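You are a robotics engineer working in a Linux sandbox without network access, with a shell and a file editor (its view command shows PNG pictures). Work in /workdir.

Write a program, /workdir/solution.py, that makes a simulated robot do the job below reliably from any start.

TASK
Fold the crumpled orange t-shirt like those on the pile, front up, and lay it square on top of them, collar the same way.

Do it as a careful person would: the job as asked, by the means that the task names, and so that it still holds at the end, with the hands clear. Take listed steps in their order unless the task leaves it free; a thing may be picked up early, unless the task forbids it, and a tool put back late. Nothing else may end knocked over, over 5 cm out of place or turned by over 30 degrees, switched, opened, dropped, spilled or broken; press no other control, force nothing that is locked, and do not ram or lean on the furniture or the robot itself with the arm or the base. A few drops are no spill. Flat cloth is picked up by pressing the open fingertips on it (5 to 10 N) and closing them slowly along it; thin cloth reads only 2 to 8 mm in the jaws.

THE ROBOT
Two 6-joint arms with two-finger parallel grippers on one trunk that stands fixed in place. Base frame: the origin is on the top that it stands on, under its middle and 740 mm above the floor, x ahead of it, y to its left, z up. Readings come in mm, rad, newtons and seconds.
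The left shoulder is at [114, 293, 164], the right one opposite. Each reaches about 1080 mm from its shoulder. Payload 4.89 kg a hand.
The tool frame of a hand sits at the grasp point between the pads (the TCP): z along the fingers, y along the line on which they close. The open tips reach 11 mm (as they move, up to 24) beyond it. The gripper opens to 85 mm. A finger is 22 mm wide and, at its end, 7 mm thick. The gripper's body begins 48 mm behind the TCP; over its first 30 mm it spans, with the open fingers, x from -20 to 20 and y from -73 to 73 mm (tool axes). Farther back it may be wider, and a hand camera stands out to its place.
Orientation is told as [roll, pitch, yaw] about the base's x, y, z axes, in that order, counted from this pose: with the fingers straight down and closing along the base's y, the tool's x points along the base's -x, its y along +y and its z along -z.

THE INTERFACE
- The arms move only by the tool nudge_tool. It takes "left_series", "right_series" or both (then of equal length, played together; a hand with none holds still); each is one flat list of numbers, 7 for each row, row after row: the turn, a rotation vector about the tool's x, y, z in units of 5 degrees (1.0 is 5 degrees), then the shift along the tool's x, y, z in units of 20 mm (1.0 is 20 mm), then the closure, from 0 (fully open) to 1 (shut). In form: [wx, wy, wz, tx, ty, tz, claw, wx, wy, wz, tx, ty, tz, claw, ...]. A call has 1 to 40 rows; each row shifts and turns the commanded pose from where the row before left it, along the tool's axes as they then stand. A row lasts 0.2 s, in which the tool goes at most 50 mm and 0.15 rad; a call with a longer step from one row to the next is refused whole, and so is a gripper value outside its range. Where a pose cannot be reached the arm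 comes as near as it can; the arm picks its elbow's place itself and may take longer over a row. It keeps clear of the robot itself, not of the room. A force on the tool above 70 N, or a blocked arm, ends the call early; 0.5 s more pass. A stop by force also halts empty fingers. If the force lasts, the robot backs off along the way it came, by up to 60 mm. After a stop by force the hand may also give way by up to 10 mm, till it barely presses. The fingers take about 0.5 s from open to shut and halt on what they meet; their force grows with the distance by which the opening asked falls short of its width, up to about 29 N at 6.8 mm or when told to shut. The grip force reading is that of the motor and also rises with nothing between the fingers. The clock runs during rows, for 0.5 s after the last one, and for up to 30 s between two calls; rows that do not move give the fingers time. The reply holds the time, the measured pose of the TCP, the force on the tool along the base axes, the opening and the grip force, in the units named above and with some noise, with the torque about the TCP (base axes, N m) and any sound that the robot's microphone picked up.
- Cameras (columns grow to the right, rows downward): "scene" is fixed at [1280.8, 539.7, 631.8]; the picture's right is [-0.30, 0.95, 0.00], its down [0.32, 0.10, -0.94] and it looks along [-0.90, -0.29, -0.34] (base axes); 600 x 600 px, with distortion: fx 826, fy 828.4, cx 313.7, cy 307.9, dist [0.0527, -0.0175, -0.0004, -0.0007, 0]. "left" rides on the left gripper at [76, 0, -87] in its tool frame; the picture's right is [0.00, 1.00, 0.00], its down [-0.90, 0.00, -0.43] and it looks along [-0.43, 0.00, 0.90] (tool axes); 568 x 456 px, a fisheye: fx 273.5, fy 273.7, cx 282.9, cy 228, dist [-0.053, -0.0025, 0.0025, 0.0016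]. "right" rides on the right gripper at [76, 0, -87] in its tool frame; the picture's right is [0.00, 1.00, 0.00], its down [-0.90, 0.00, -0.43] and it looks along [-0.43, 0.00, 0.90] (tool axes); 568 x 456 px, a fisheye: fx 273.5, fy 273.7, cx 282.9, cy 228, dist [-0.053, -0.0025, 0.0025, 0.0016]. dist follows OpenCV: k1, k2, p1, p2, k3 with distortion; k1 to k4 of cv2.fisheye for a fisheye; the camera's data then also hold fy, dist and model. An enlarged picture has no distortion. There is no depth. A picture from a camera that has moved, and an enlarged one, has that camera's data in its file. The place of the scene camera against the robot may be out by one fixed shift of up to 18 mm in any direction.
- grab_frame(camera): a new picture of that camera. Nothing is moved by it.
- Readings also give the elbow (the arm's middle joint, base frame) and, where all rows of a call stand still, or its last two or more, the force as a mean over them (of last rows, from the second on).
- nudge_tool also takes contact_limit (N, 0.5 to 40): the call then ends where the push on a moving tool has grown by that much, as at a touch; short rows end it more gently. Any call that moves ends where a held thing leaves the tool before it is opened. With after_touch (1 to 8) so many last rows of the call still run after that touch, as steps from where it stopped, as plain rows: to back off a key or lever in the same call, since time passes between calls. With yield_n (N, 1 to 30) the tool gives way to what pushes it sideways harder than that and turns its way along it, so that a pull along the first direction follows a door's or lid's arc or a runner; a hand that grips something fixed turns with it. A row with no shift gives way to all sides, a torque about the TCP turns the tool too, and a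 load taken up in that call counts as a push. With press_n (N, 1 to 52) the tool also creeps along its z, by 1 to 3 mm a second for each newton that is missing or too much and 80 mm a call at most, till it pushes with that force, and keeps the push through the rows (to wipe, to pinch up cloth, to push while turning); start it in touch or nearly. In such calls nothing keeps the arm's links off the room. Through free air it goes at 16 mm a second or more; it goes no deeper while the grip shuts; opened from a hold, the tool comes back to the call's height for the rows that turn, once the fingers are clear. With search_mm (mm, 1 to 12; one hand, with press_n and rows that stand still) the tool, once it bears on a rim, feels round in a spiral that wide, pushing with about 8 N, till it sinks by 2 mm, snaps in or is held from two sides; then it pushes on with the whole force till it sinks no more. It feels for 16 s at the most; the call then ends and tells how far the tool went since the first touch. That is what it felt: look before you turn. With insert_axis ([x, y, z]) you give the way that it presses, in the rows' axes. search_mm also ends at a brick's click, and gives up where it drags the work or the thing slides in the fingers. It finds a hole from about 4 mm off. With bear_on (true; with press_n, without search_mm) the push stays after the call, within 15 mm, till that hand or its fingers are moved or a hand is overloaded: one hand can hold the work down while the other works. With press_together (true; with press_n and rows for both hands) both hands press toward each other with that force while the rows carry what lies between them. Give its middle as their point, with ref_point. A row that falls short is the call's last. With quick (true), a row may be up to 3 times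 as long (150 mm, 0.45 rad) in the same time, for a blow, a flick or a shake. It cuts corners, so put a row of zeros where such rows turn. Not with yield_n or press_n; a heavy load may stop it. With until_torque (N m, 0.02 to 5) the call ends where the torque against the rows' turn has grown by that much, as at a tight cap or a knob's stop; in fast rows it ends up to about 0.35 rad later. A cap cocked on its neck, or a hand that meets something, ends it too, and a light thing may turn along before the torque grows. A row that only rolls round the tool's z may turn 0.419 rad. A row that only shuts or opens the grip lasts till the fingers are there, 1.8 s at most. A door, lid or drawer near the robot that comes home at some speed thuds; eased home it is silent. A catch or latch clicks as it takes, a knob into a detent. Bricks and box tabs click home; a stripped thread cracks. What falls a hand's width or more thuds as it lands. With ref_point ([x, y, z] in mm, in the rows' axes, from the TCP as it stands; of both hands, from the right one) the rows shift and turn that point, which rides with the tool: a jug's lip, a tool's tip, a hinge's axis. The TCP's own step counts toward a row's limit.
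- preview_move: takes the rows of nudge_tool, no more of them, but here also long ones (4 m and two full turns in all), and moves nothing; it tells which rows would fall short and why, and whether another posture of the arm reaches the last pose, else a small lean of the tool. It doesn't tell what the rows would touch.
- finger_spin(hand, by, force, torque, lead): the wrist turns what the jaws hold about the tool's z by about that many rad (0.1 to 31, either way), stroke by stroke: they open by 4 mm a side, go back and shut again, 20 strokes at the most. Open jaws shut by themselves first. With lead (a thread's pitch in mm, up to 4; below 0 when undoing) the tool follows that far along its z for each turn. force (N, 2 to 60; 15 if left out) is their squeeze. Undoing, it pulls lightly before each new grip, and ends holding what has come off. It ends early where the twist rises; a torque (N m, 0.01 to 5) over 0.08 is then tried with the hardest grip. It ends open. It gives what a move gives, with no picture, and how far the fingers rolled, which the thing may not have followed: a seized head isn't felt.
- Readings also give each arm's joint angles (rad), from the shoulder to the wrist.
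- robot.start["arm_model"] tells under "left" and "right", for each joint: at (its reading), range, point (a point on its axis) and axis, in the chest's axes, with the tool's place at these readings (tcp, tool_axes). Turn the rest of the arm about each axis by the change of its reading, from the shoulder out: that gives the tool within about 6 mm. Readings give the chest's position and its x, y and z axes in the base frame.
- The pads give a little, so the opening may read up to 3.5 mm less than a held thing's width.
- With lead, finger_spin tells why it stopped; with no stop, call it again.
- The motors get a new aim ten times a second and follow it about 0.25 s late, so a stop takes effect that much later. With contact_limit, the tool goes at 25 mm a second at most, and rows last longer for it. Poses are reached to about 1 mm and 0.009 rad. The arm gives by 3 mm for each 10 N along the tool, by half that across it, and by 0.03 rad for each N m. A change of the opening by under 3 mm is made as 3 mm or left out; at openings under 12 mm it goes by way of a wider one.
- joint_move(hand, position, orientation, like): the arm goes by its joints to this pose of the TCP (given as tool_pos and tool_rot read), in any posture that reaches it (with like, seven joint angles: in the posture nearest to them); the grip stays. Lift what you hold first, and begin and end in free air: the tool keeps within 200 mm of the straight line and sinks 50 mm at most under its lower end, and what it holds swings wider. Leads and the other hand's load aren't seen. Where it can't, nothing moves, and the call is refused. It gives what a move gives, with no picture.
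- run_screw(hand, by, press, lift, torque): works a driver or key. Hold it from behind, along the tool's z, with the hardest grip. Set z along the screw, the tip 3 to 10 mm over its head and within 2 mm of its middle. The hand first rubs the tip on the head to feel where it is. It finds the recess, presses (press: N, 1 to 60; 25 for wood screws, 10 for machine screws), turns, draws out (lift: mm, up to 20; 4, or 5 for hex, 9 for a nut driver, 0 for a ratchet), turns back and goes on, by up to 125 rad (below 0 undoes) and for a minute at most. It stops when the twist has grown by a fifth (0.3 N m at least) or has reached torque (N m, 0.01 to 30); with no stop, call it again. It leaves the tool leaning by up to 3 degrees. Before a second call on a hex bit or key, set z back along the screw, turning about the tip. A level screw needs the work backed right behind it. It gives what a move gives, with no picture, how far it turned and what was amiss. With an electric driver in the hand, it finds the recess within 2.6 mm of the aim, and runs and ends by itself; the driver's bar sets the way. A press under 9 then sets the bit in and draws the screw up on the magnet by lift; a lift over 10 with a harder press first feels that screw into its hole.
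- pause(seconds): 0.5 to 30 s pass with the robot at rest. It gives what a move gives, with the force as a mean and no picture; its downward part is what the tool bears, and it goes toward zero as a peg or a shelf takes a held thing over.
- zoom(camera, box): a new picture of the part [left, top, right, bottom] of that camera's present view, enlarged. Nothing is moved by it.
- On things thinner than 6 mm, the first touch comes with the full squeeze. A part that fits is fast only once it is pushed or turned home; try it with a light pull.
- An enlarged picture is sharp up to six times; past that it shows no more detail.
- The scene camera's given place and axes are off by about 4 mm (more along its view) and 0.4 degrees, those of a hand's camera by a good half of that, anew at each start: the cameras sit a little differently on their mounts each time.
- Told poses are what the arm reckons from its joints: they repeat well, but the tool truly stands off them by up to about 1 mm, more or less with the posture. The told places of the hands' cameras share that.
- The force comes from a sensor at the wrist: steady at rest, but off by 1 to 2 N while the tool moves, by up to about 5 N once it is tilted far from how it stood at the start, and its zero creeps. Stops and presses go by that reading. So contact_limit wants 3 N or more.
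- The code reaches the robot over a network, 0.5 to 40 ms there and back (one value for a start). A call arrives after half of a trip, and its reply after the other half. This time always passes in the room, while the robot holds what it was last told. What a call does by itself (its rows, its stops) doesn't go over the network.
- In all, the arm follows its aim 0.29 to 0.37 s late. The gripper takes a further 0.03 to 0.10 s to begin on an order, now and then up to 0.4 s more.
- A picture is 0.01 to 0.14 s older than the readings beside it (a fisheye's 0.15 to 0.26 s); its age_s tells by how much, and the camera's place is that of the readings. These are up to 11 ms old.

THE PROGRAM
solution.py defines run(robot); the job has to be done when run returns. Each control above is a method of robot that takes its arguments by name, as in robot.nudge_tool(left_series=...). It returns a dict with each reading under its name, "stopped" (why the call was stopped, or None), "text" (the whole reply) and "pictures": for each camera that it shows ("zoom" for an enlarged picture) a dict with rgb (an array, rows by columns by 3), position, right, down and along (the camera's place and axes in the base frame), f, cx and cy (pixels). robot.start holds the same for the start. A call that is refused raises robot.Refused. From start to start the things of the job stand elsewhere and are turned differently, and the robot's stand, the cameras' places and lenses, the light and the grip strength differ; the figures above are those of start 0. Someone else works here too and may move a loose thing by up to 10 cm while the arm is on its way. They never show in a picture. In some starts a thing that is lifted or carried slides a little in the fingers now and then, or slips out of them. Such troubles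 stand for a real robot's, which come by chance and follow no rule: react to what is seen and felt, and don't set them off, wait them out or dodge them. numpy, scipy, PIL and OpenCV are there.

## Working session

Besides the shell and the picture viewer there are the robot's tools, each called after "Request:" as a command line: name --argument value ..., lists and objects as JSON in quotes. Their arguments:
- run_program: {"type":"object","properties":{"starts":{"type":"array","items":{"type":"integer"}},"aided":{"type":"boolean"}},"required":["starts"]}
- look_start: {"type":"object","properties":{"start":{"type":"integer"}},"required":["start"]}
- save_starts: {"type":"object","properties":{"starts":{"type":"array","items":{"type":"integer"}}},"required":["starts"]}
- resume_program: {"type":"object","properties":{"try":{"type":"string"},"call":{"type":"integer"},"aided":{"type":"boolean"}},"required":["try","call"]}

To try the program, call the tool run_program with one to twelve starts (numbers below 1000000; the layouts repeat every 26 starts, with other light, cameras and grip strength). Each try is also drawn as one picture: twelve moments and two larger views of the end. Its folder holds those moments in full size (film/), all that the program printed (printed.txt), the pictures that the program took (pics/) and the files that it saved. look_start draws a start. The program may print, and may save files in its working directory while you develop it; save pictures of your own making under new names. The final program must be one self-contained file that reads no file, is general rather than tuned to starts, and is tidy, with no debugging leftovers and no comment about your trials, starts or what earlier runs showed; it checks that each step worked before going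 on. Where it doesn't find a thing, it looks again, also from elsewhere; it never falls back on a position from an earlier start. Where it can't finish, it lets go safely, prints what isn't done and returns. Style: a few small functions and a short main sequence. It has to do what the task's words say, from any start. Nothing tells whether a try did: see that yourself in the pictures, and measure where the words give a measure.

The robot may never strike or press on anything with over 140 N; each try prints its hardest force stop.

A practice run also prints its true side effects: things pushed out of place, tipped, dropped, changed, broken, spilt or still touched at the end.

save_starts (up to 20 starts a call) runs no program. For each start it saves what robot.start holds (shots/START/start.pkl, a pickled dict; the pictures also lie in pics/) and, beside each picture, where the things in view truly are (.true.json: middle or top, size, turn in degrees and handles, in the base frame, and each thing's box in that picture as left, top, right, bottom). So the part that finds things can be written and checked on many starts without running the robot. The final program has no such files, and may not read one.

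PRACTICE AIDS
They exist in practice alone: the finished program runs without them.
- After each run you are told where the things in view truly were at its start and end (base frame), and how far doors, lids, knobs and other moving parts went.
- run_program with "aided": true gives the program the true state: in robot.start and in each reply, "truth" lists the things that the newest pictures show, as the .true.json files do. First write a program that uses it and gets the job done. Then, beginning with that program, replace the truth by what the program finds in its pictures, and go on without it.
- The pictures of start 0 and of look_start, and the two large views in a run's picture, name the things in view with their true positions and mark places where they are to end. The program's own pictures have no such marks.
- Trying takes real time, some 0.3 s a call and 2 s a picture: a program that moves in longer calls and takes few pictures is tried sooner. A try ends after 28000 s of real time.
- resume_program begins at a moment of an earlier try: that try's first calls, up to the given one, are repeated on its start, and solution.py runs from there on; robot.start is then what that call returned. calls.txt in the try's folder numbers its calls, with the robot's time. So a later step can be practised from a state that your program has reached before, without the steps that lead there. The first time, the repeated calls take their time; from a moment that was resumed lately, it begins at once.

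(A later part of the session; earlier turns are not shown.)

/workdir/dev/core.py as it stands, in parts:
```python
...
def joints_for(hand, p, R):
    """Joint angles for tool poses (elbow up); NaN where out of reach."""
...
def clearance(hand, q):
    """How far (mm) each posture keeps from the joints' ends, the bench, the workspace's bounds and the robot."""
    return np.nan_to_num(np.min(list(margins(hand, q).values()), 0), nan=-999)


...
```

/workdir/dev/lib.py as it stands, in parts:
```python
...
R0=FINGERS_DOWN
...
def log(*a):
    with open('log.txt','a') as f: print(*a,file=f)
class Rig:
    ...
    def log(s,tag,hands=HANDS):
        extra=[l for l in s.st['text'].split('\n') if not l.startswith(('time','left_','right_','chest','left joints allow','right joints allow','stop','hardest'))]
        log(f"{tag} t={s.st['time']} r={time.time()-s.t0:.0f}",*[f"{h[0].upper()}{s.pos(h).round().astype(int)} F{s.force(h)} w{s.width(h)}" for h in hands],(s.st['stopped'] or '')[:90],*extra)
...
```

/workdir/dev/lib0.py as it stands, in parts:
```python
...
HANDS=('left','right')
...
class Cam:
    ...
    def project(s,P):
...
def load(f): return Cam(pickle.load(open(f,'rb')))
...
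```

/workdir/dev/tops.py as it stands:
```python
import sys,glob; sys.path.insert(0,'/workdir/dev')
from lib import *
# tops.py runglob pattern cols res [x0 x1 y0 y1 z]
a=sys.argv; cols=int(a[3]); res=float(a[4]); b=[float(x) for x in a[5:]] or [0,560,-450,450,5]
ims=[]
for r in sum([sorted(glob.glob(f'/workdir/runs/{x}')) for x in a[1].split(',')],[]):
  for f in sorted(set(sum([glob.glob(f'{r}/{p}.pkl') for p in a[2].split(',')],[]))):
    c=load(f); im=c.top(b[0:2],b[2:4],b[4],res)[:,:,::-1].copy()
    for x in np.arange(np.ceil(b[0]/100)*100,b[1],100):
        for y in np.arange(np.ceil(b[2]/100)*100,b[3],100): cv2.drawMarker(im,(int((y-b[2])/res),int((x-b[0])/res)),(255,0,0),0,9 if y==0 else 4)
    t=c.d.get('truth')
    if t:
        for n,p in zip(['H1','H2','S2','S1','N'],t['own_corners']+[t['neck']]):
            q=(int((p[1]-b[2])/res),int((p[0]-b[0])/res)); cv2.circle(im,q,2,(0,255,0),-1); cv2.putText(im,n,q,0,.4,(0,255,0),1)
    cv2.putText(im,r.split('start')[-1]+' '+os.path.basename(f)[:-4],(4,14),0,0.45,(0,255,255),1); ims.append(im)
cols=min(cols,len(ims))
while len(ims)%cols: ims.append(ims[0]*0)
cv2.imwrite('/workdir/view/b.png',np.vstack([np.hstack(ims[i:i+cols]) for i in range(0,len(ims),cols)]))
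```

View /workdir/view/b.png

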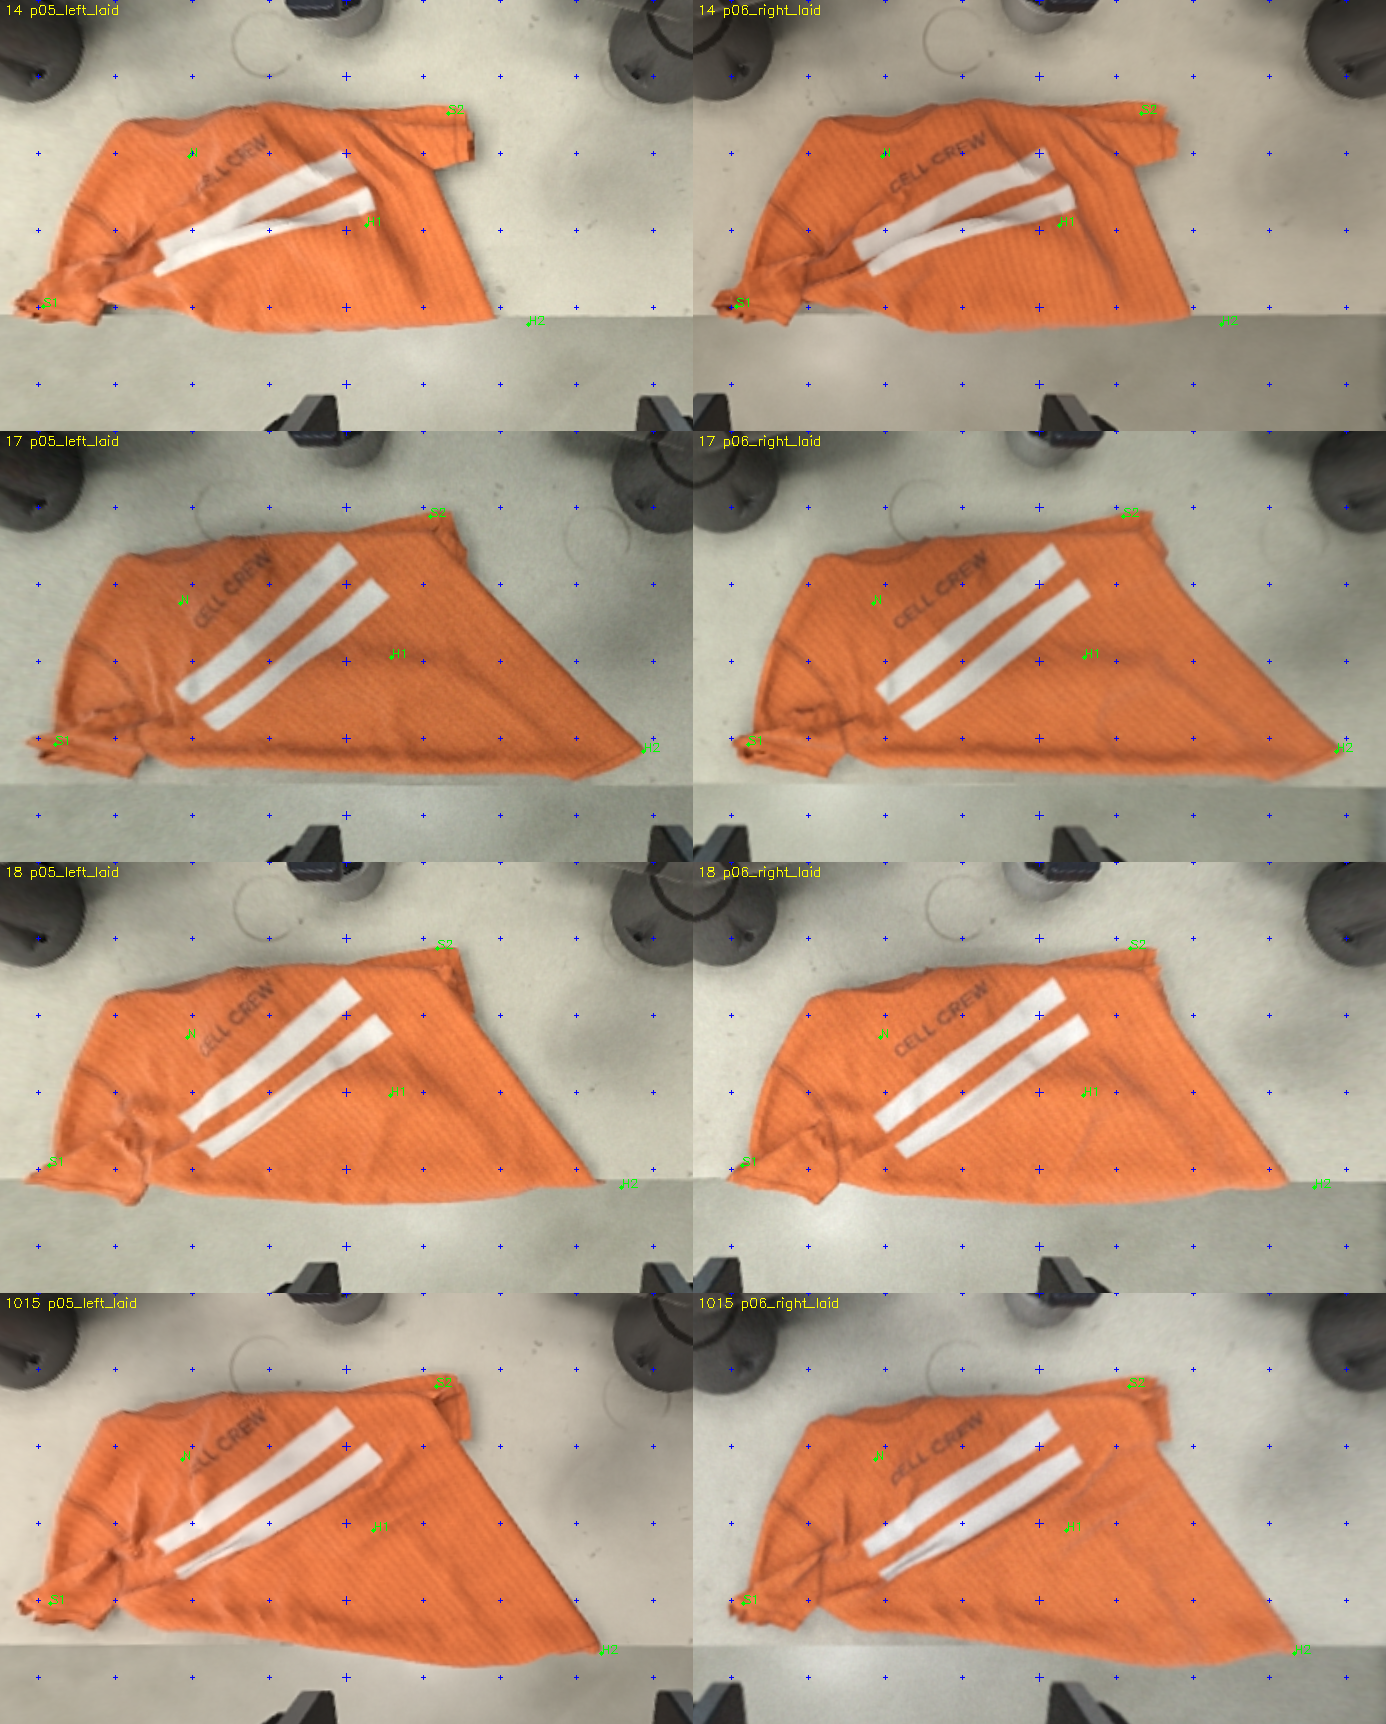

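View /workdir/view/a.png

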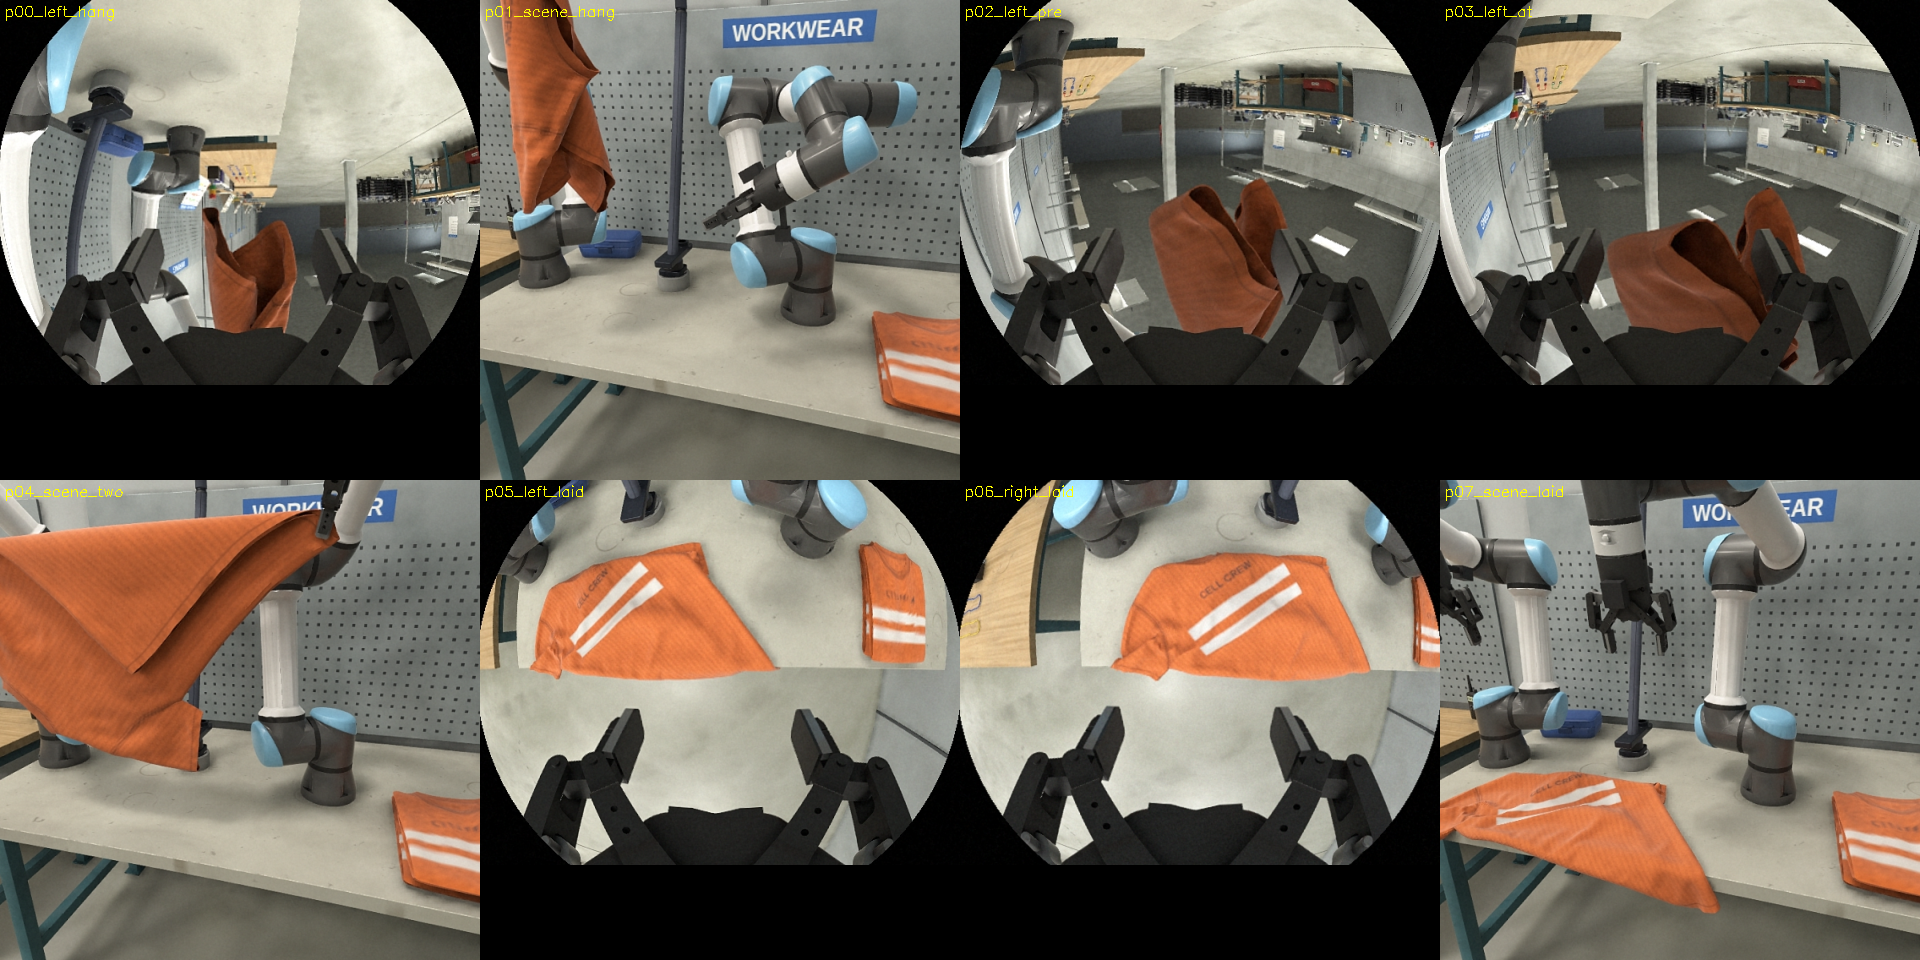

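View /workdir/start0/pics/000_scene.png

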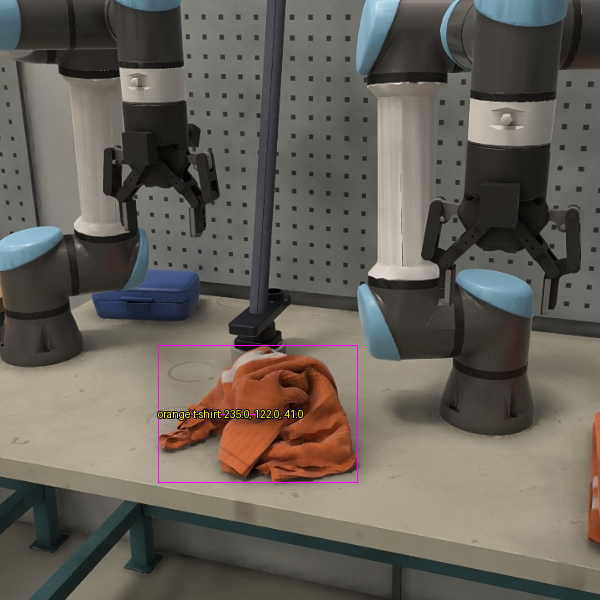

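```bash
cd /workdir && python dev/tops.py '009_start17' 'p05*,p06*' 1 0.625 80 480 -450 450 6 && tail -1 runs/009_start17/log.txt && python - <<'E'
import json,pickle
t=json.load(open('shots/0/pics/000_scene.true.json'))
print(json.dumps(t)[:3000])
s=pickle.load(open('runs/005_start0/survey.pkl','rb')); print(type(s), len(s))
for d in (s if isinstance(s,list) else s.values()): print({k:(v if k!='rgb' else v.shape) for k,v in d.items()} if isinstance(d,dict) else type(d))
E
```

```text
   truth [[295, 59, 2], [416, 387, 7], [111, 110, 1], [407, -378, 5], [224, -216, 2]] open 0.54 top 43.0
{"time_s": 0.0, "things": [{"name": "orange t-shirt", "centre": [235.0, 122.0, 41.0], "corners": [[374.0, 124.0, 12.0], [292.0, 263.0, 11.0], [120.0, 127.0, 2.0], [304.0, -39.0, 10.0]], "top_z": 125.0, "own_corners": [[269.0, 109.0, 2.0], [349.0, 159.0, 2.0], [225.0, 181.0, 1.0], [313.0, -5.0, 1.0]], "lies_open": 0.14, "neck": [226.0, 129.0, 3.0], "box": [158, 345, 357, 482]}]}
<class 'list'> 5
{'stopped': None, 'text': "time: 1.9\nleft_tool_pos: [399.9, 600.5, 449.6]\nleft_tool_rot: [0.002, 0.518, 0.0]\nleft_contact_force: [-0.3, -0.7, -0.4]\nleft_wrist_torque: [0.07, 0.0, -0.01]\nleft_width: 85.2\nleft_grasp_force: 0.1\nleft_joint angles: [-0.648, 0.021, 0.0, 1.258, 0.853, 1.876, -0.581]\nleft_elbow: [71.2, 420.1, 588.9]\nright_tool_pos: [399.2, -199.8, 500.2]\nright_tool_rot: [0.002, 0.522, -0.002]\nright_contact_force: [-1.2, 2.4, -0.9]\nright_wrist_torque: [-0.3, -0.09, 0.17]\nright_width: 85.2\nright_grasp_force: 0.1\nright_joint angles: [0.178, 0.124, 0.0, 0.988, 0.599, 1.478, 0.157]\nright_elbow: [110.9, -403.9, 586.1]\nleft joints allow a turn about the tool's z of: [2.443, -3.491]\nright joints allow a turn about the tool's z of: [2.793, -3.142]\nchest position: [0.1, 0.0, 164.1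]\nchest axes: [[1.0, 0.0001, 0.0], [-0.0001, 1.0, 0.0], [0.0, 0.0, 1.0]]", 'time': 1.9, 'left_tool_pos': [399.9, 600.5, 449.6], 'left_tool_rot': [0.002, 0.518, 0.0], 'left_contact_force': [-0.3, -0.7, -0.4], 'left_wrist_torque': [0.07, 0.0, -0.01], 'left_width': 85.2, 'left_grasp_force': 0.1, 'left_joint angles': [-0.648, 0.021, 0.0, 1.258, 0.853, 1.876, -0.581], 'left_elbow': [71.2, 420.1, 588.9], 'right_tool_pos': [399.2, -199.8, 500.2], 'right_tool_rot': [0.002, 0.522, -0.002], 'right_contact_force': [-1.2, 2.4, -0.9], 'right_wrist_torque': [-0.3, -0.09, 0.17], 'right_width': 85.2, 'right_grasp_force': 0.1, 'right_joint angles': [0.178, 0.124, 0.0, 0.988, 0.599, 1.478, 0.157], 'right_elbow': [110.9, -403.9, 586.1], "left joints allow a turn about the tool's z of": [2.443, -3.491], "right joints allow a turn about the tool's z of": [2.793, -3.142], 'chest position': [0.1, 0.0, 164.1], 'chest axes': [[1.0, 0.0001, 0.0], [-0.0001, 1.0, 0.0], [0.0, 0.0, 1.0]], 'truth': [{'name': 'orange t-shirt', 'centre': [235.0, 122.0, 41.0], 'corners': [[374.0, 124.0, 12.0], [292.0, 263.0, 11.0], [120.0, 127.0, 2.0], [304.0, -39.0, 10.0]], 'top_z': 125.0, 'own_corners': [[269.0, 109.0, 2.0], [349.0, 159.0, 2.0], [225.0, 181.0, 1.0], [313.0, -5.0, 1.0]], 'lies_open': 0.14, 'neck': [226.0, 129.0, 3.0]}], 'pictures': {}}
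{'stopped': None, 'text': 'taken', 'taken': '', 'truth': [{'name': 'orange t-shirt', 'centre': [235.0, 122.0, 41.0], 'corners': [[374.0, 124.0, 12.0], [292.0, 263.0, 11.0], [120.0, 127.0, 2.0], [304.0, -39.0, 10.0]], 'top_z': 125.0, 'own_corners': [[269.0, 109.0, 2.0], [349.0, 159.0, 2.0], [225.0, 181.0, 1.0], [313.0, -5.0, 1.0]], 'lies_open': 0.14, 'neck': [226.0, 129.0, 3.0]}], 'pictures': {'left': {'position': array([377.7, 600.5, 562.8]), 'right': array([3.e-04, 1.e+00, 2.e-04]), 'down': array([ 9.972e-01, -3.000e-04, -7.440e-02]), 'along': array([-7.440e-02,  3.000e-04, -9.972e-01]), 'f': 273.5, 'cx': 282.9, 'cy': 228.0, 'fy': 273.7, 'dist': array([-0.053 , -0.0025,  0.0025,  0.0016]), 'model': 'fisheye', 'age_s': 0.239, 'rgb': array([[[3, 0, 2],
        [0, 0, 0],
        [0, 0, 1],
        ...,
        [1, 0, 2],
        [1, 0, 0],
        [0, 0, 3]],

       [[5, 6, 6],
        [0, 2, 3],
        [0, 0, 2],
        ...,
        [0, 0, 0],
        [0, 0, 0],
        [0, 0, 1]],

       [[5, 3, 3],
        [0, 0, 0],
        [0, 0, 0],
        ...,
        [0, 0, 0],
        [0, 0, 0],
        [0, 0, 4]],

       ...,

       [[0, 0, 0],
        [0, 0, 0],
        [0, 0, 0],
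        ...,
        [2, 2, 0],
        [0, 0, 0],
        [0, 0, 0]],

       [[0, 0, 1],
        [0, 0, 0],
        [0, 0, 0],
        ...,
        [0, 3, 1],
        [0, 0, 0],
        [1, 0, 0]],

       [[0, 0, 2],
        [0, 0, 0],
        [2, 0, 2],
        ...,
        [0, 3, 3],
        [0, 1, 0],
        [0, 0, 0]]], shape=(456, 568, 3), dtype=uint8)}}}
{'stopped': None, 'text': 'taken', 'taken': '', 'truth': [{'name': 'orange t-shirt', 'centre': [235.0, 122.0, 41.0], 'corners': [[374.0, 124.0, 12.0], [292.0, 263.0, 11.0], [120.0, 127.0, 2.0], [304.0, -39.0, 10.0]], 'top_z': 125.0, 'own_corners': [[269.0, 109.0, 2.0], [349.0, 159.0, 2.0], [225.0, 181.0, 1.0], [313.0, -5.0, 1.0]], 'lies_open': 0.14, 'neck': [226.0, 129.0, 3.0]}], 'pictures': {'right': {'position': array([ 377.3, -199.4,  613.2]), 'right': array([ 1.1e-03,  1.0e+00, -3.0e-04]), 'down': array([ 0.9969, -0.0012, -0.0785]), 'along': array([-7.850e-02, -2.000e-04, -9.969e-01]), 'f': 273.5, 'cx': 282.9, 'cy': 228.0, 'fy': 273.7, 'dist': array([-0.053 , -0.0025,  0.0025,  0.0016]), 'model': 'fisheye', 'age_s': 0.21, 'rgb': array([[[2, 2, 5],
        [1, 2, 1],
        [1, 2, 2],
        ...,
        [0, 0, 0],
        [0, 0, 0],
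        [0, 0, 0]],

       [[0, 1, 1],
        [2, 2, 4],
        [3, 4, 5],
        ...,
        [1, 0, 0],
        [2, 0, 0],
        [2, 0, 0]],

       [[0, 2, 2],
        [0, 0, 1],
        [0, 0, 0],
        ...,
        [0, 0, 0],
        [3, 2, 2],
        [2, 0, 1]],

       ...,

       [[0, 2, 0],
        [0, 0, 1],
        [0, 0, 0],
        ...,
        [0, 0, 0],
        [2, 1, 1],
        [0, 0, 1]],

       [[0, 0, 0],
        [0, 0, 0],
        [0, 0, 0],
        ...,
        [0, 1, 0],
        [3, 3, 1],
        [0, 0, 0]],

       [[2, 0, 1],
        [2, 1, 2],
        [0, 1, 3],
        ...,
        [0, 0, 0],
        [0, 0, 0],
        [0, 0, 0]]], shape=(456, 568, 3), dtype=uint8)}}}
{'stopped': None, 'text': "time: 3.4\nleft_tool_pos: [386.8, 674.6, 348.2]\nleft_tool_rot: [-0.003, 0.525, 0.0]\nleft_contact_force: [0.3, -0.3, -0.2]\nleft_wrist_torque: [0.01, 0.05, 0.0]\nleft_width: 85.2\nleft_grasp_force: 0.1\nleft_joint angles: [-0.78, 0.033, 0.0, 1.52, 1.161, 1.929, -0.707]\nleft_elbow: [75.1, 424.9, 588.9]\nright_tool_pos: [506.4, -146.5, 471.8]\nright_tool_rot: [-0.003, 0.899, 0.0]\nright_contact_force: [-1.6, 3.9, -0.9]\nright_wrist_torque: [-0.32, -0.06, 0.41]\nright_width: 85.2\nright_grasp_force: 0.1\nright_joint angles: [0.213, 0.845, 0.0, 0.021, -0.023, 1.408, 0.133]\nright_elbow: [369.1, -345.7, 445.9]\nright hand out of reach, approached as far as the arm can: row 3 (row 3: joint 3 at its end (1 is at the shoulder); short by 15.0 mm and 0.052 rad)\nleft joints allow a turn about the tool's z of: [2.269, -3.665]\nright joints allow a turn about the tool's z of: [2.793, -3.142]\nchest position: [-0.0, 0.0, 164.1]\nchest axes: [[1.0, 0.0001, 0.0], [-0.0001, 1.0, 0.0], [0.0, 0.0, 1.0]]", 'time': 3.4, 'left_tool_pos': [386.8, 674.6, 348.2],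 'left_tool_rot': [-0.003, 0.525, 0.0], 'left_contact_force': [0.3, -0.3, -0.2], 'left_wrist_torque': [0.01, 0.05, 0.0], 'left_width': 85.2, 'left_grasp_force': 0.1, 'left_joint angles': [-0.78, 0.033, 0.0, 1.52, 1.161, 1.929, -0.707], 'left_elbow': [75.1, 424.9, 588.9], 'right_tool_pos': [506.4, -146.5, 471.8], 'right_tool_rot': [-0.003, 0.899, 0.0], 'right_contact_force': [-1.6, 3.9, -0.9], 'right_wrist_torque': [-0.32, -0.06, 0.41], 'right_width': 85.2, 'right_grasp_force': 0.1, 'right_joint angles': [0.213, 0.845, 0.0, 0.021, -0.023, 1.408, 0.133], 'right_elbow': [369.1, -345.7, 445.9], 'right hand out of reach, approached as far as the arm can': 'row 3 (row 3: joint 3 at its end (1 is at the shoulder); short by 15.0 mm and 0.052 rad)', "left joints allow a turn about the tool's z of": [2.269, -3.665], "right joints allow a turn about the tool's z of": [2.793, -3.142], 'chest position': [-0.0, 0.0, 164.1], 'chest axes': [[1.0, 0.0001, 0.0], [-0.0001, 1.0, 0.0], [0.0, 0.0, 1.0]], 'truth': [{'name': 'orange t-shirt', 'centre': [235.0, 122.0, 41.0], 'corners': [[374.0, 124.0, 12.0], [292.0, 263.0, 11.0], [120.0, 127.0, 2.0], [304.0, -39.0, 10.0]], 'top_z': 125.0, 'own_corners': [[269.0, 109.0, 2.0], [349.0, 159.0, 2.0], [225.0, 181.0, 1.0], [313.0, -5.0, 1.0]], 'lies_open': 0.14, 'neck': [226.0, 129.0, 3.0]}, {'name': 'folded orange t-shirt', 'centre': [212.0, 724.0, 29.0], 'size': [286.0, 372.0, 20.0], 'yaw': 91.0, 'tilt': 0, 'foot_top_z': [20.0, 39.0]}, {'name': 'folded orange t-shirt', 'centre': [194.0, 719.0, 9.0], 'size': [286.0, 372.0, 20.0], 'yaw': 89.0, 'tilt': 0, 'foot_top_z': [-4.0, 22.0]}], 'pictures': {}}
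{'stopped': None, 'text': '1.07 times; it has an f, cx and cy of its own', '1.07 times; it has an f, cx and cy of its own': '', 'truth': [{'name': 'orange t-shirt', 'centre': [235.0, 122.0, 41.0], 'corners': [[374.0, 124.0, 12.0], [292.0, 263.0, 11.0], [120.0, 127.0, 2.0], [304.0, -39.0, 10.0]], 'top_z': 125.0, 'own_corners': [[269.0, 109.0, 2.0], [349.0, 159.0, 2.0], [225.0, 181.0, 1.0], [313.0, -5.0, 1.0]], 'lies_open': 0.14, 'neck': [226.0, 129.0, 3.0]}, {'name': 'folded orange t-shirt', 'centre': [212.0, 724.0, 29.0], 'size': [286.0, 372.0, 20.0], 'yaw': 91.0, 'tilt': 0, 'foot_top_z': [20.0, 39.0]}, {'name': 'folded orange t-shirt', 'centre': [194.0, 719.0, 9.0], 'size': [286.0, 372.0, 20.0], 'yaw': 89.0, 'tilt': 0, 'foot_top_z': [-4.0, 22.0]}], 'pictures': {'zoom': {'position': array([365.1, 675. , 461.5]), 'right': array([-0.0018,  1.    , -0.0033]), 'down': array([ 0.9967,  0.0015, -0.0807]), 'along': array([-0.0806, -0.0034, -0.9967]), 'f': 291.4, 'cx': 292.1, 'cy': 456.4, 'age_s': 0.255, 'rgb': array([[[ 95,  94,  81],
        [ 93,  92,  79],
        [ 97,  96,  86],
        ...,
        [ 76,  74,  71],
        [ 75,  74,  68],
        [ 78,  75,  68]],

       [[ 98,  94,  81],
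        [ 94,  90,  81],
        [ 91,  89,  82],
        ...,
        [ 79,  77,  72],
        [ 77,  77,  70],
        [ 77,  78,  70]],

       [[ 99,  95,  89],
        [ 98,  92,  89],
        [ 93,  90,  85],
        ...,
        [ 82,  79,  73],
        [ 82,  81,  73],
        [ 77,  79,  68]],

       ...,

       [[162, 149, 130],
        [163, 151, 129],
        [165, 152, 130],
        ...,
        [121, 114, 103],
        [120, 115, 105],
        [122, 119, 105]],

       [[159, 145, 125],
        [161, 148, 129],
        [164, 148, 129],
        ...,
        [124, 117, 105],
        [123, 116, 104],
        [123, 116, 103]],

       [[165, 150, 131],
        [161, 148, 129],
        [159, 146, 127],
        ...,
        [129, 123, 111],
        [126, 119, 106],
        [123, 118, 104]]], shape=(568, 568, 3), dtype=uint8)}}}
```

View /workdir/view/b.png

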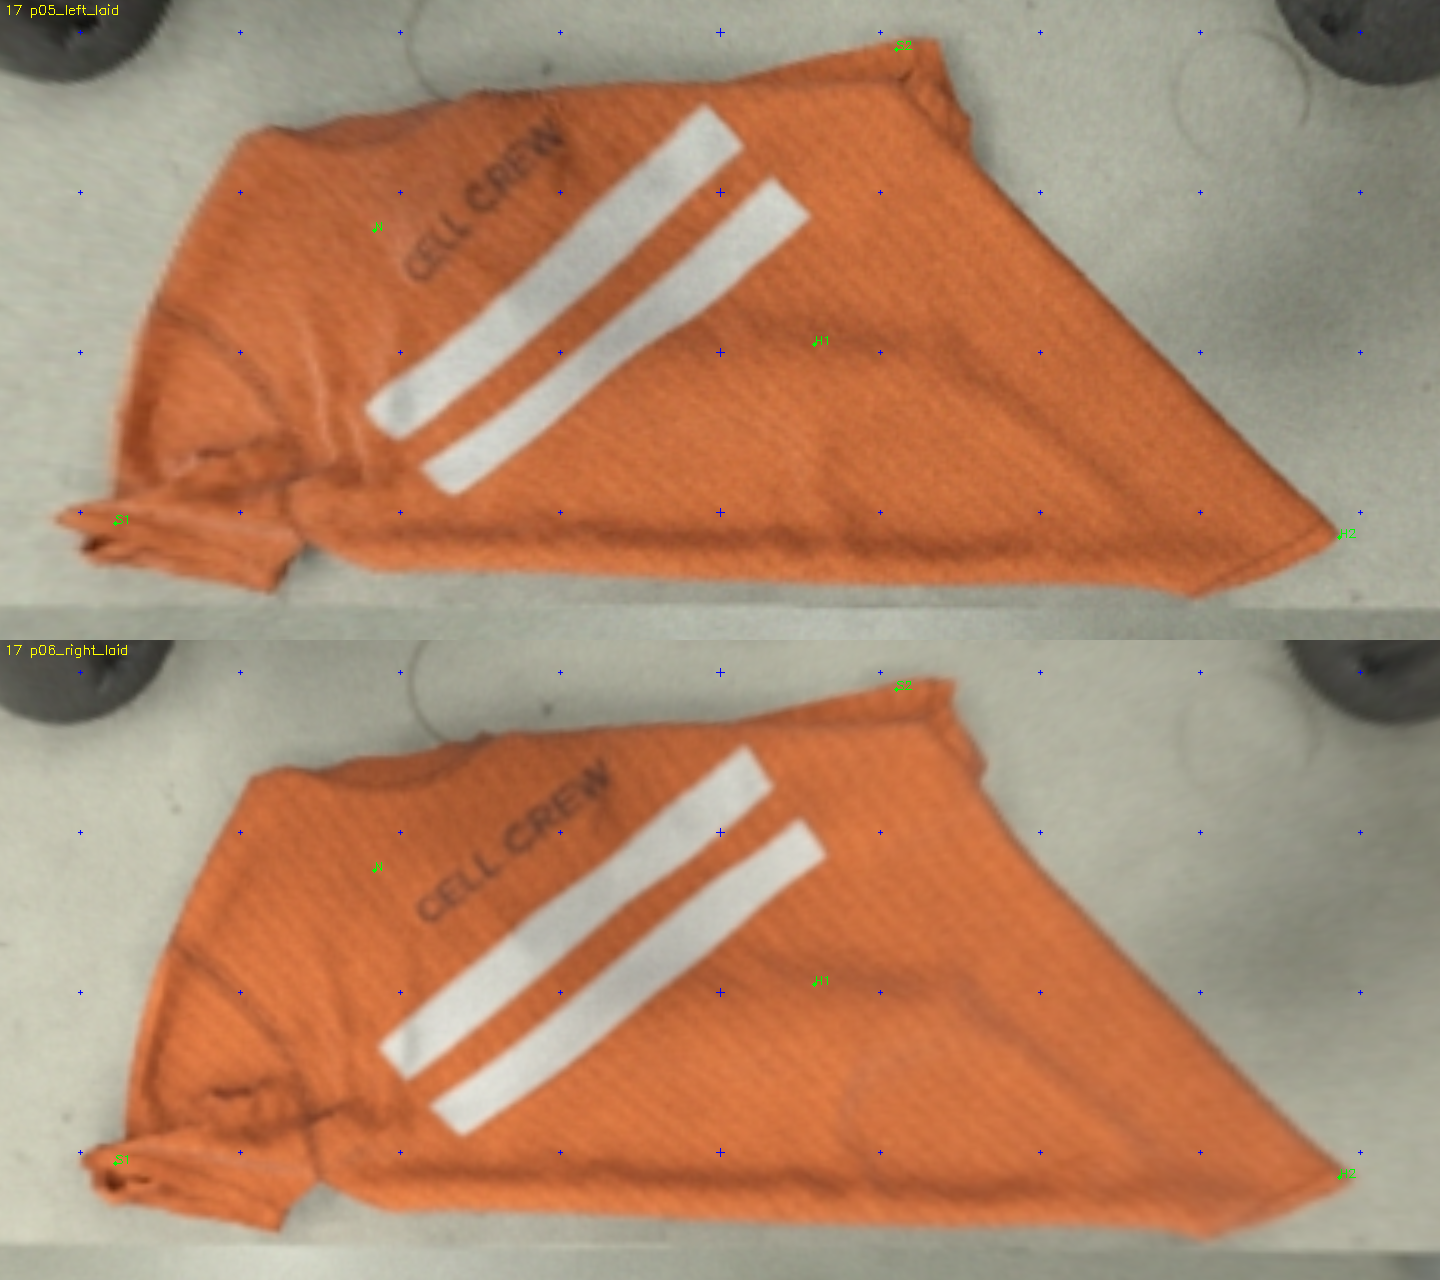

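```bash
cd /workdir && cat > /tmp/col.py <<'E'
import sys,glob; sys.path.insert(0,'/workdir/dev')
from lib import *
out=[]
def feats(rgb):
    f=cv2.GaussianBlur(rgb.astype(np.float32),(0,0),1)+4
    return np.log(f[...,0]/f[...,1]),np.log(f[...,1]/f[...,2]),f[...,0]
def stat(name,rgb):
    a,b,r=feats(rgb); m=(a>.35)&(b>.1)&(r>50); m=ndi.binary_erosion(m,iterations=3)
    l,n=ndi.label(m)
    if n==0: return
    m=l==np.bincount(l[m]).argmax()
    if m.sum()<1500: return
    g=(r>60)&(a<.25)
    out.append([*np.percentile(a[m],[2,50,98]),*np.percentile(b[m],[2,50,98]),*np.percentile(r[m],[2,50,98]),np.median(a[g]),np.median(b[g])])
for pat in ['runs/009*/p00*','runs/009*/p02*','runs/009*/p05*','runs/009*/p06*']:
    out=[]
    for f in sorted(glob.glob(pat)): stat(f,pickle.load(open(f,'rb'))['rgb'])
    o=np.array(out); print(pat,len(o)); print(o.min(0)); print(o.max(0))
for c in ['left','right','scene']:
    out=[]
    for f in sorted(glob.glob('shots/*/start.pkl')): stat(f,pickle.load(open(f,'rb'))['pictures'][c]['rgb'])
    o=np.array(out); print(c,len(o)); print(o.min(0)); print(o.max(0))
ims=[]
for f in sorted(glob.glob('runs/009*/p00*'))[:6]+sorted(glob.glob('runs/009*/p06*'))[:6]:
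    rgb=pickle.load(open(f,'rb'))['rgb']; a,b,r=feats(rgb); im=rgb[...,::-1].copy(); m=(a>.42)&(b>.12)&(r>30)
    im[m&~ndi.binary_erosion(m,iterations=2)]=(0,255,0); ims.append(im[:340])
cv2.imwrite('view/a.png',np.vstack([np.hstack(ims[i:i+3]) for i in range(0,12,3)]))
E
python /tmp/col.py
```

```text
runs/009*/p00* 12
[  0.45   0.63   0.81   0.27   0.48   0.73  54.66  89.15 133.46  -0.02   0.04]
[  0.57   0.7    0.91   0.35   0.57   0.82  61.53 134.97 162.     0.05   0.1 ]
runs/009*/p02* 12
[  0.45   0.55   0.74   0.23   0.39   0.59  55.09  83.07 110.2   -0.03   0.03]
[  0.57   0.71   0.87   0.37   0.59   0.83  77.62 138.75 180.4    0.04   0.09]
runs/009*/p05* 12
[  0.51   0.59   0.64   0.35   0.48   0.5  119.17 177.23 196.01  -0.02   0.05]
[  0.61   0.68   0.75   0.45   0.54   0.58 187.77 240.06 257.32   0.05   0.11]
runs/009*/p06* 12
[  0.47   0.54   0.61   0.32   0.47   0.49 124.76 163.37 181.61  -0.05   0.05]
[  0.64   0.7    0.8    0.44   0.55   0.58 191.29 254.37 258.83   0.08   0.11]
left 40
[  0.47   0.57   0.65   0.26   0.43   0.51  73.83 146.28 169.17  -0.05   0.  ]
[  0.68   0.77   0.9    0.51   0.65   0.74 182.51 206.08 249.03   0.13   0.15]
right 41
[  0.44   0.48   0.51   0.24   0.38   0.4   65.12 148.51 172.69  -0.11  -0.03]
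[  0.65   0.72   0.86   0.54   0.6    0.82 206.72 256.7  258.9    0.07   0.13]
scene 48
[  0.42   0.55   0.6    0.19   0.36   0.45  66.38 122.35 180.22  -0.07  -0.04]
[  0.56   0.68   1.07   0.4    0.54   0.84 173.1  237.65 258.74   0.06   0.08]
```

View /workdir/view/a.png

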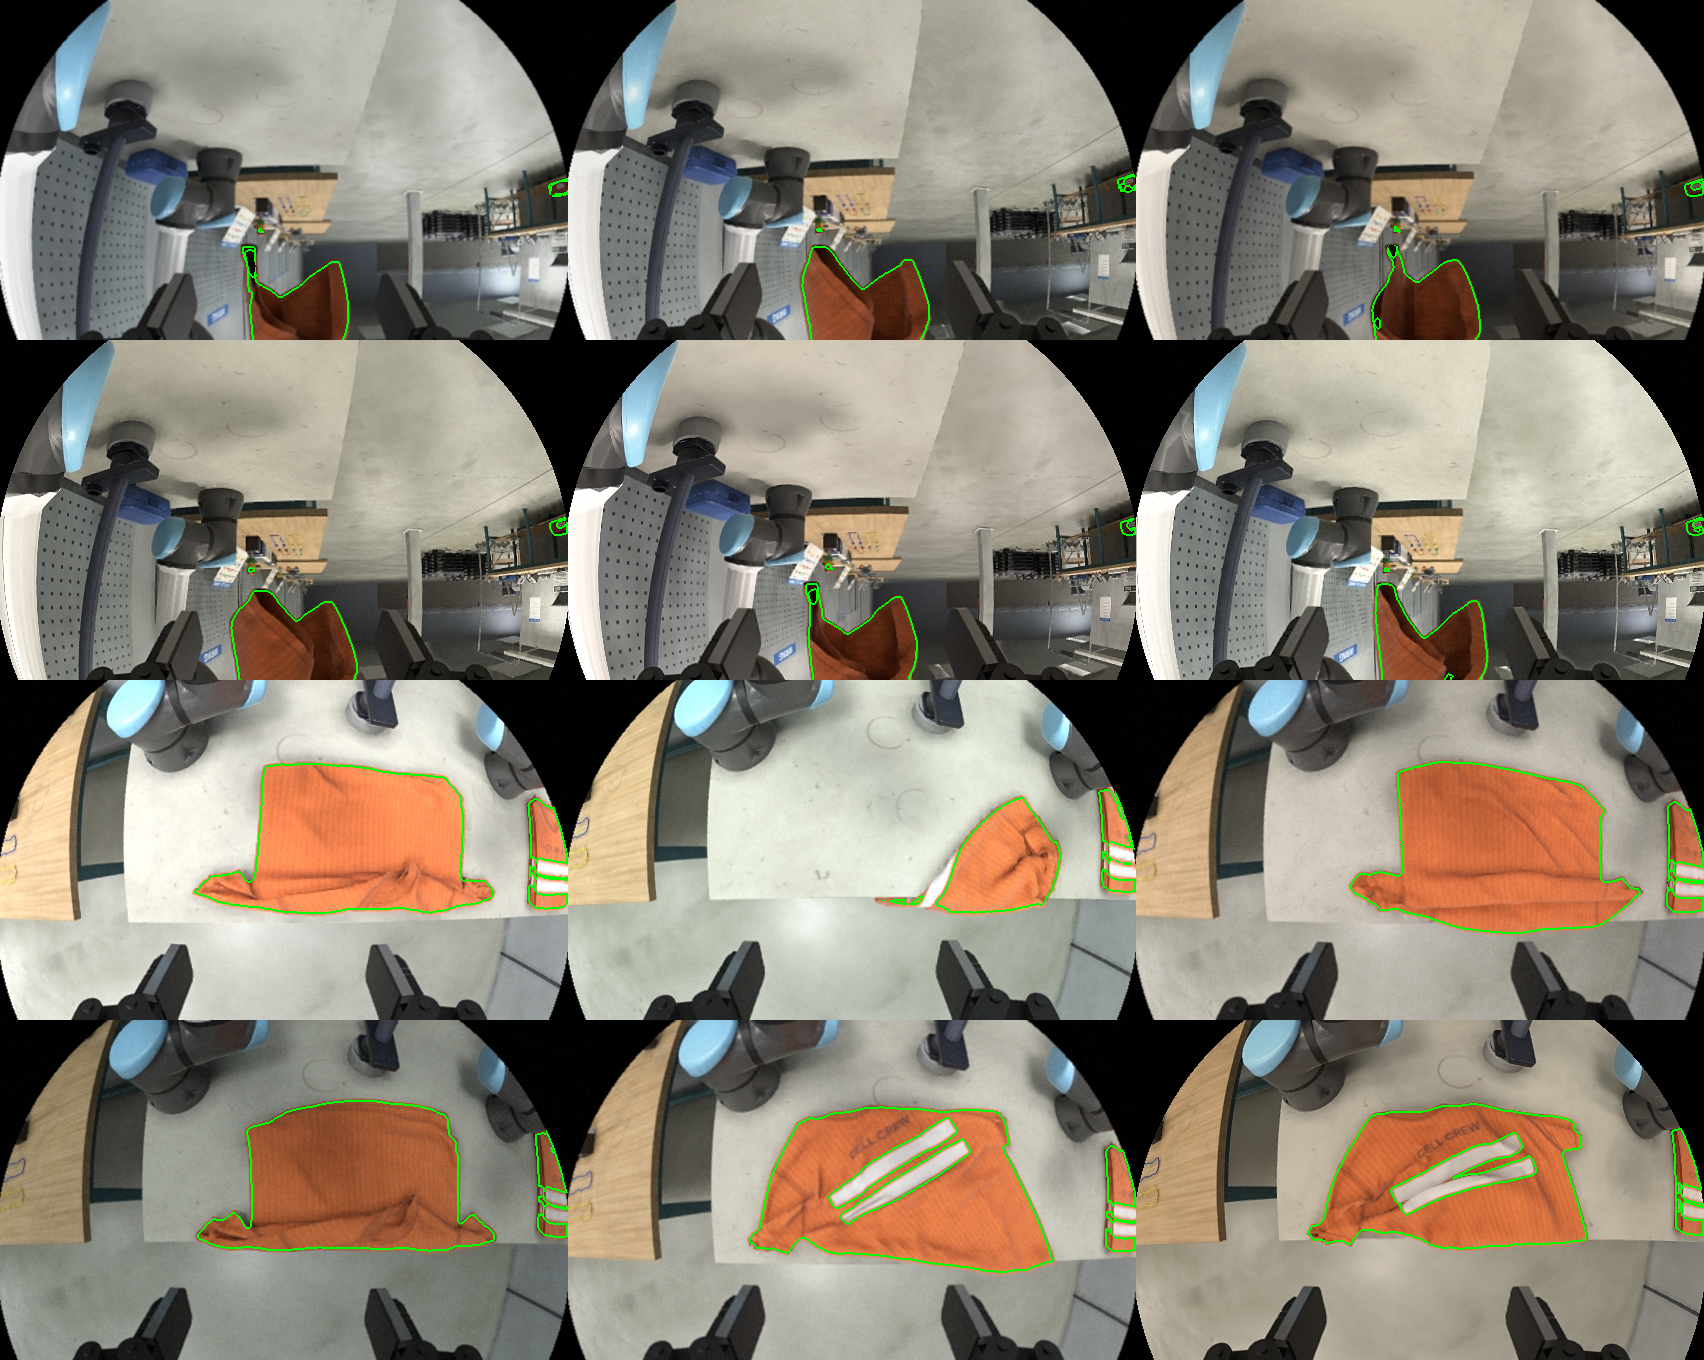

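```bash
cd /workdir && cat > /tmp/sc.py <<'E'
import sys,glob; sys.path.insert(0,'/workdir/dev')
from lib import *
for k in sorted(int(x) for x in os.listdir('shots')):
    s=pickle.load(open(f'shots/{k}/start.pkl','rb')); c=Cam(s['pictures']['scene'])
    P=np.array([[250,-350,0],[250,0,450],[250,350,0],[210,860,40],[210,720,400]]); px=c.project(P); h,w=c.rgb.shape[:2]
    print(k,k%26,''.join('x' if 0<u<w and 0<v<h else '.' for u,v in px),c.p.round(),int(c.f[0]),np.round(s['left_tool_pos']),np.round(s['right_tool_pos']),[int(clearance(h,joints_for(h,np.array(s[h+'_tool_pos']),R0))[0]) for h in HANDS])
E
python /tmp/sc.py
```

```text
0 0 .xx.. [1281.  540.  632.] 826 [506. 463. 352.] [387.  36. 363.] [83, 83]
1 1 .xxxx [ 862. -131.  448.] 618 [456. 422. 334.] [388.  15. 376.] [83, 83]
2 2 xx... [936. 542. 466.] 745 [518. 381. 284.] [ 549. -117.  323.] [83, 62]
3 3 xxx.. [1404.  394.  663.] 807 [605. 413. 312.] [ 618. -161.  298.] [7, -6]
4 4 .xxxx [ 854. -216.  508.] 481 [461. 594. 378.] [475.  15. 329.] [83, 83]
5 5 xxx.. [1019.  536.  538.] 781 [601. 484. 346.] [475.  -2. 333.] [10, 83]
6 6 .xx.. [971. 328. 371.] 608 [433. 482. 292.] [388.  17. 369.] [83, 83]
7 7 .xxxx [ 725. -526.  334.] 712 [499. 257. 315.] [556. -76. 325.] [83, 56]
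8 8 .xxxx [ 822. -308.  531.] 606 [449. 457. 301.] [561. -16. 331.] [83, 51]
9 9 .xxxx [ 271. -646.  400.] 540 [557. 435. 282.] [ 547. -124.  289.] [54, 64]
10 10 xxx.. [1030.  145.  460.] 567 [476. 297. 311.] [ 532. -179.  329.] [83, 80]
11 11 xxxxx [-434. -781.  365.] 501 [556.  77. 329.] [ 551. -496.  322.] [55, 61]
12 12 .xxxx [ 182. -571.  411.] 577 [548. 537. 382.] [474. -16. 280.] [64, 83]
13 13 xx... [850. 776. 364.] 826 [665. 371. 290.] [ 531. -183.  341.] [-53, 81]
14 14 xxx.. [977. 456. 490.] 544 [442. 526. 342.] [475. -16. 279.] [83, 83]
15 15 .x... [884. 515. 374.] 826 [425. 414. 328.] [387.  34. 322.] [83, 83]
16 16 xxx.. [1425.  304.  522.] 826 [610. 348. 276.] [ 588. -141.  277.] [2, 24]
17 17 .xxxx [1058. -303.  394.] 603 [640. 355. 283.] [ 532. -179.  370.] [-27, 80]
18 18 xxx.. [1007.  453.  540.] 472 [461. 595. 349.] [473. -42. 369.] [83, 83]
19 19 .xxxx [ 258. -644.  494.] 549 [544. 406. 273.] [ 463. -110.  380.] [68, 83]
20 20 xxx.x [ 77. 948. 423.] 505 [652. 439. 282.] [ 544. -135.  290.] [-40, 67]
21 21 xxx.. [1280.  546.  502.] 826 [508. 354. 336.] [ 464. -101.  359.] [83, 83]
22 22 .xx.x [1007.  246.  513.] 517 [482. 546. 321.] [475.  13. 333.] [83, 83]
23 23 xxxxx [-379. -807.  515.] 489 [467.  87. 361.] [ 525. -520.  322.] [83, 83]
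24 24 .xx.. [1406.  -22.  416.] 826 [551. 314. 349.] [ 550. -108.  308.] [60, 61]
25 25 xxx.. [988. 751. 413.] 631 [542. 597. 381.] [559. -42. 274.] [69, 52]
26 0 xxx.. [1064.  320.  469.] 497 [558. 502. 314.] [560. -34. 307.] [53, 51]
27 1 .xxxx [1027.  -29.  476.] 590 [522. 450. 338.] [558. -59. 316.] [83, 54]
37 11 xxxxx [-360. -749.  395.] 537 [552. 101. 316.] [ 471. -395.  346.] [60, 83]
49 23 xxxxx [-465. -707.  450.] 525 [554.  86. 332.] [ 479. -486.  311.] [57, 83]
63 11 xxxxx [-364. -906.  369.] 490 [558.  55. 316.] [ 554. -534.  381.] [53, 57]
75 23 xxxxx [-414. -759.  426.] 495 [558.  56. 346.] [ 589. -479.  285.] [53, 22]
1000 12 xxx.. [1041.  602.  397.] 648 [573. 536. 318.] [560.  29. 304.] [39, 51]
1001 13 .xx.. [1481.    7.  385.] 826 [582. 390. 377.] [ 544. -137.  276.] [30, 67]
1002 14 xxx.. [1315.  735.  431.] 826 [445. 470. 275.] [560.  34. 305.] [83, 52]
1003 15 .xx.. [1025.  335.  355.] 613 [430. 505. 331.] [472.  44. 296.] [83, 83]
1004 16 xxx.. [1471.  416.  464.] 826 [676. 371. 273.] [556. -78. 289.] [-63, 56]
1005 17 xxx.x [ 104. 1002.  424.] 513 [650. 480. 314.] [ 552. -100.  274.] [-37, 60]
1006 18 .xxxx [ 750. -454.  350.] 679 [390. 492. 336.] [560. -40. 341.] [83, 52]
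1007 19 xx... [834. 648. 374.] 813 [463. 317. 368.] [557. -71. 284.] [83, 55]
1008 20 xxx.. [1179.  184.  477.] 423 [597. 463. 362.] [ 632. -209.  305.] [14, -19]
1009 21 .xx.x [1183. -481.  382.] 826 [500. 255. 322.] [466. -90. 365.] [83, 83]
1010 22 .xx.. [1053.  368.  389.] 671 [533. 484. 285.] [389.  12. 372.] [79, 83]
1011 23 xx... [ 86. 598. 528.] 447 [559.  44. 347.] [ 469. -437.  316.] [52, 83]
1012 24 xx... [922. 561. 540.] 748 [554. 418. 277.] [ 540. -152.  339.] [57, 71]
1013 25 .xxxx [ 896. -289.  360.] 516 [566. 512. 313.] [389.   6. 376.] [46, 83]
1014 0 .xxxx [  93. -526.  427.] 692 [532. 569. 310.] [388.  22. 342.] [80, 83]
1015 1 xxx.. [1144.  409.  349.] 557 [622. 501. 335.] [560. -36. 347.] [-9, 51]
```

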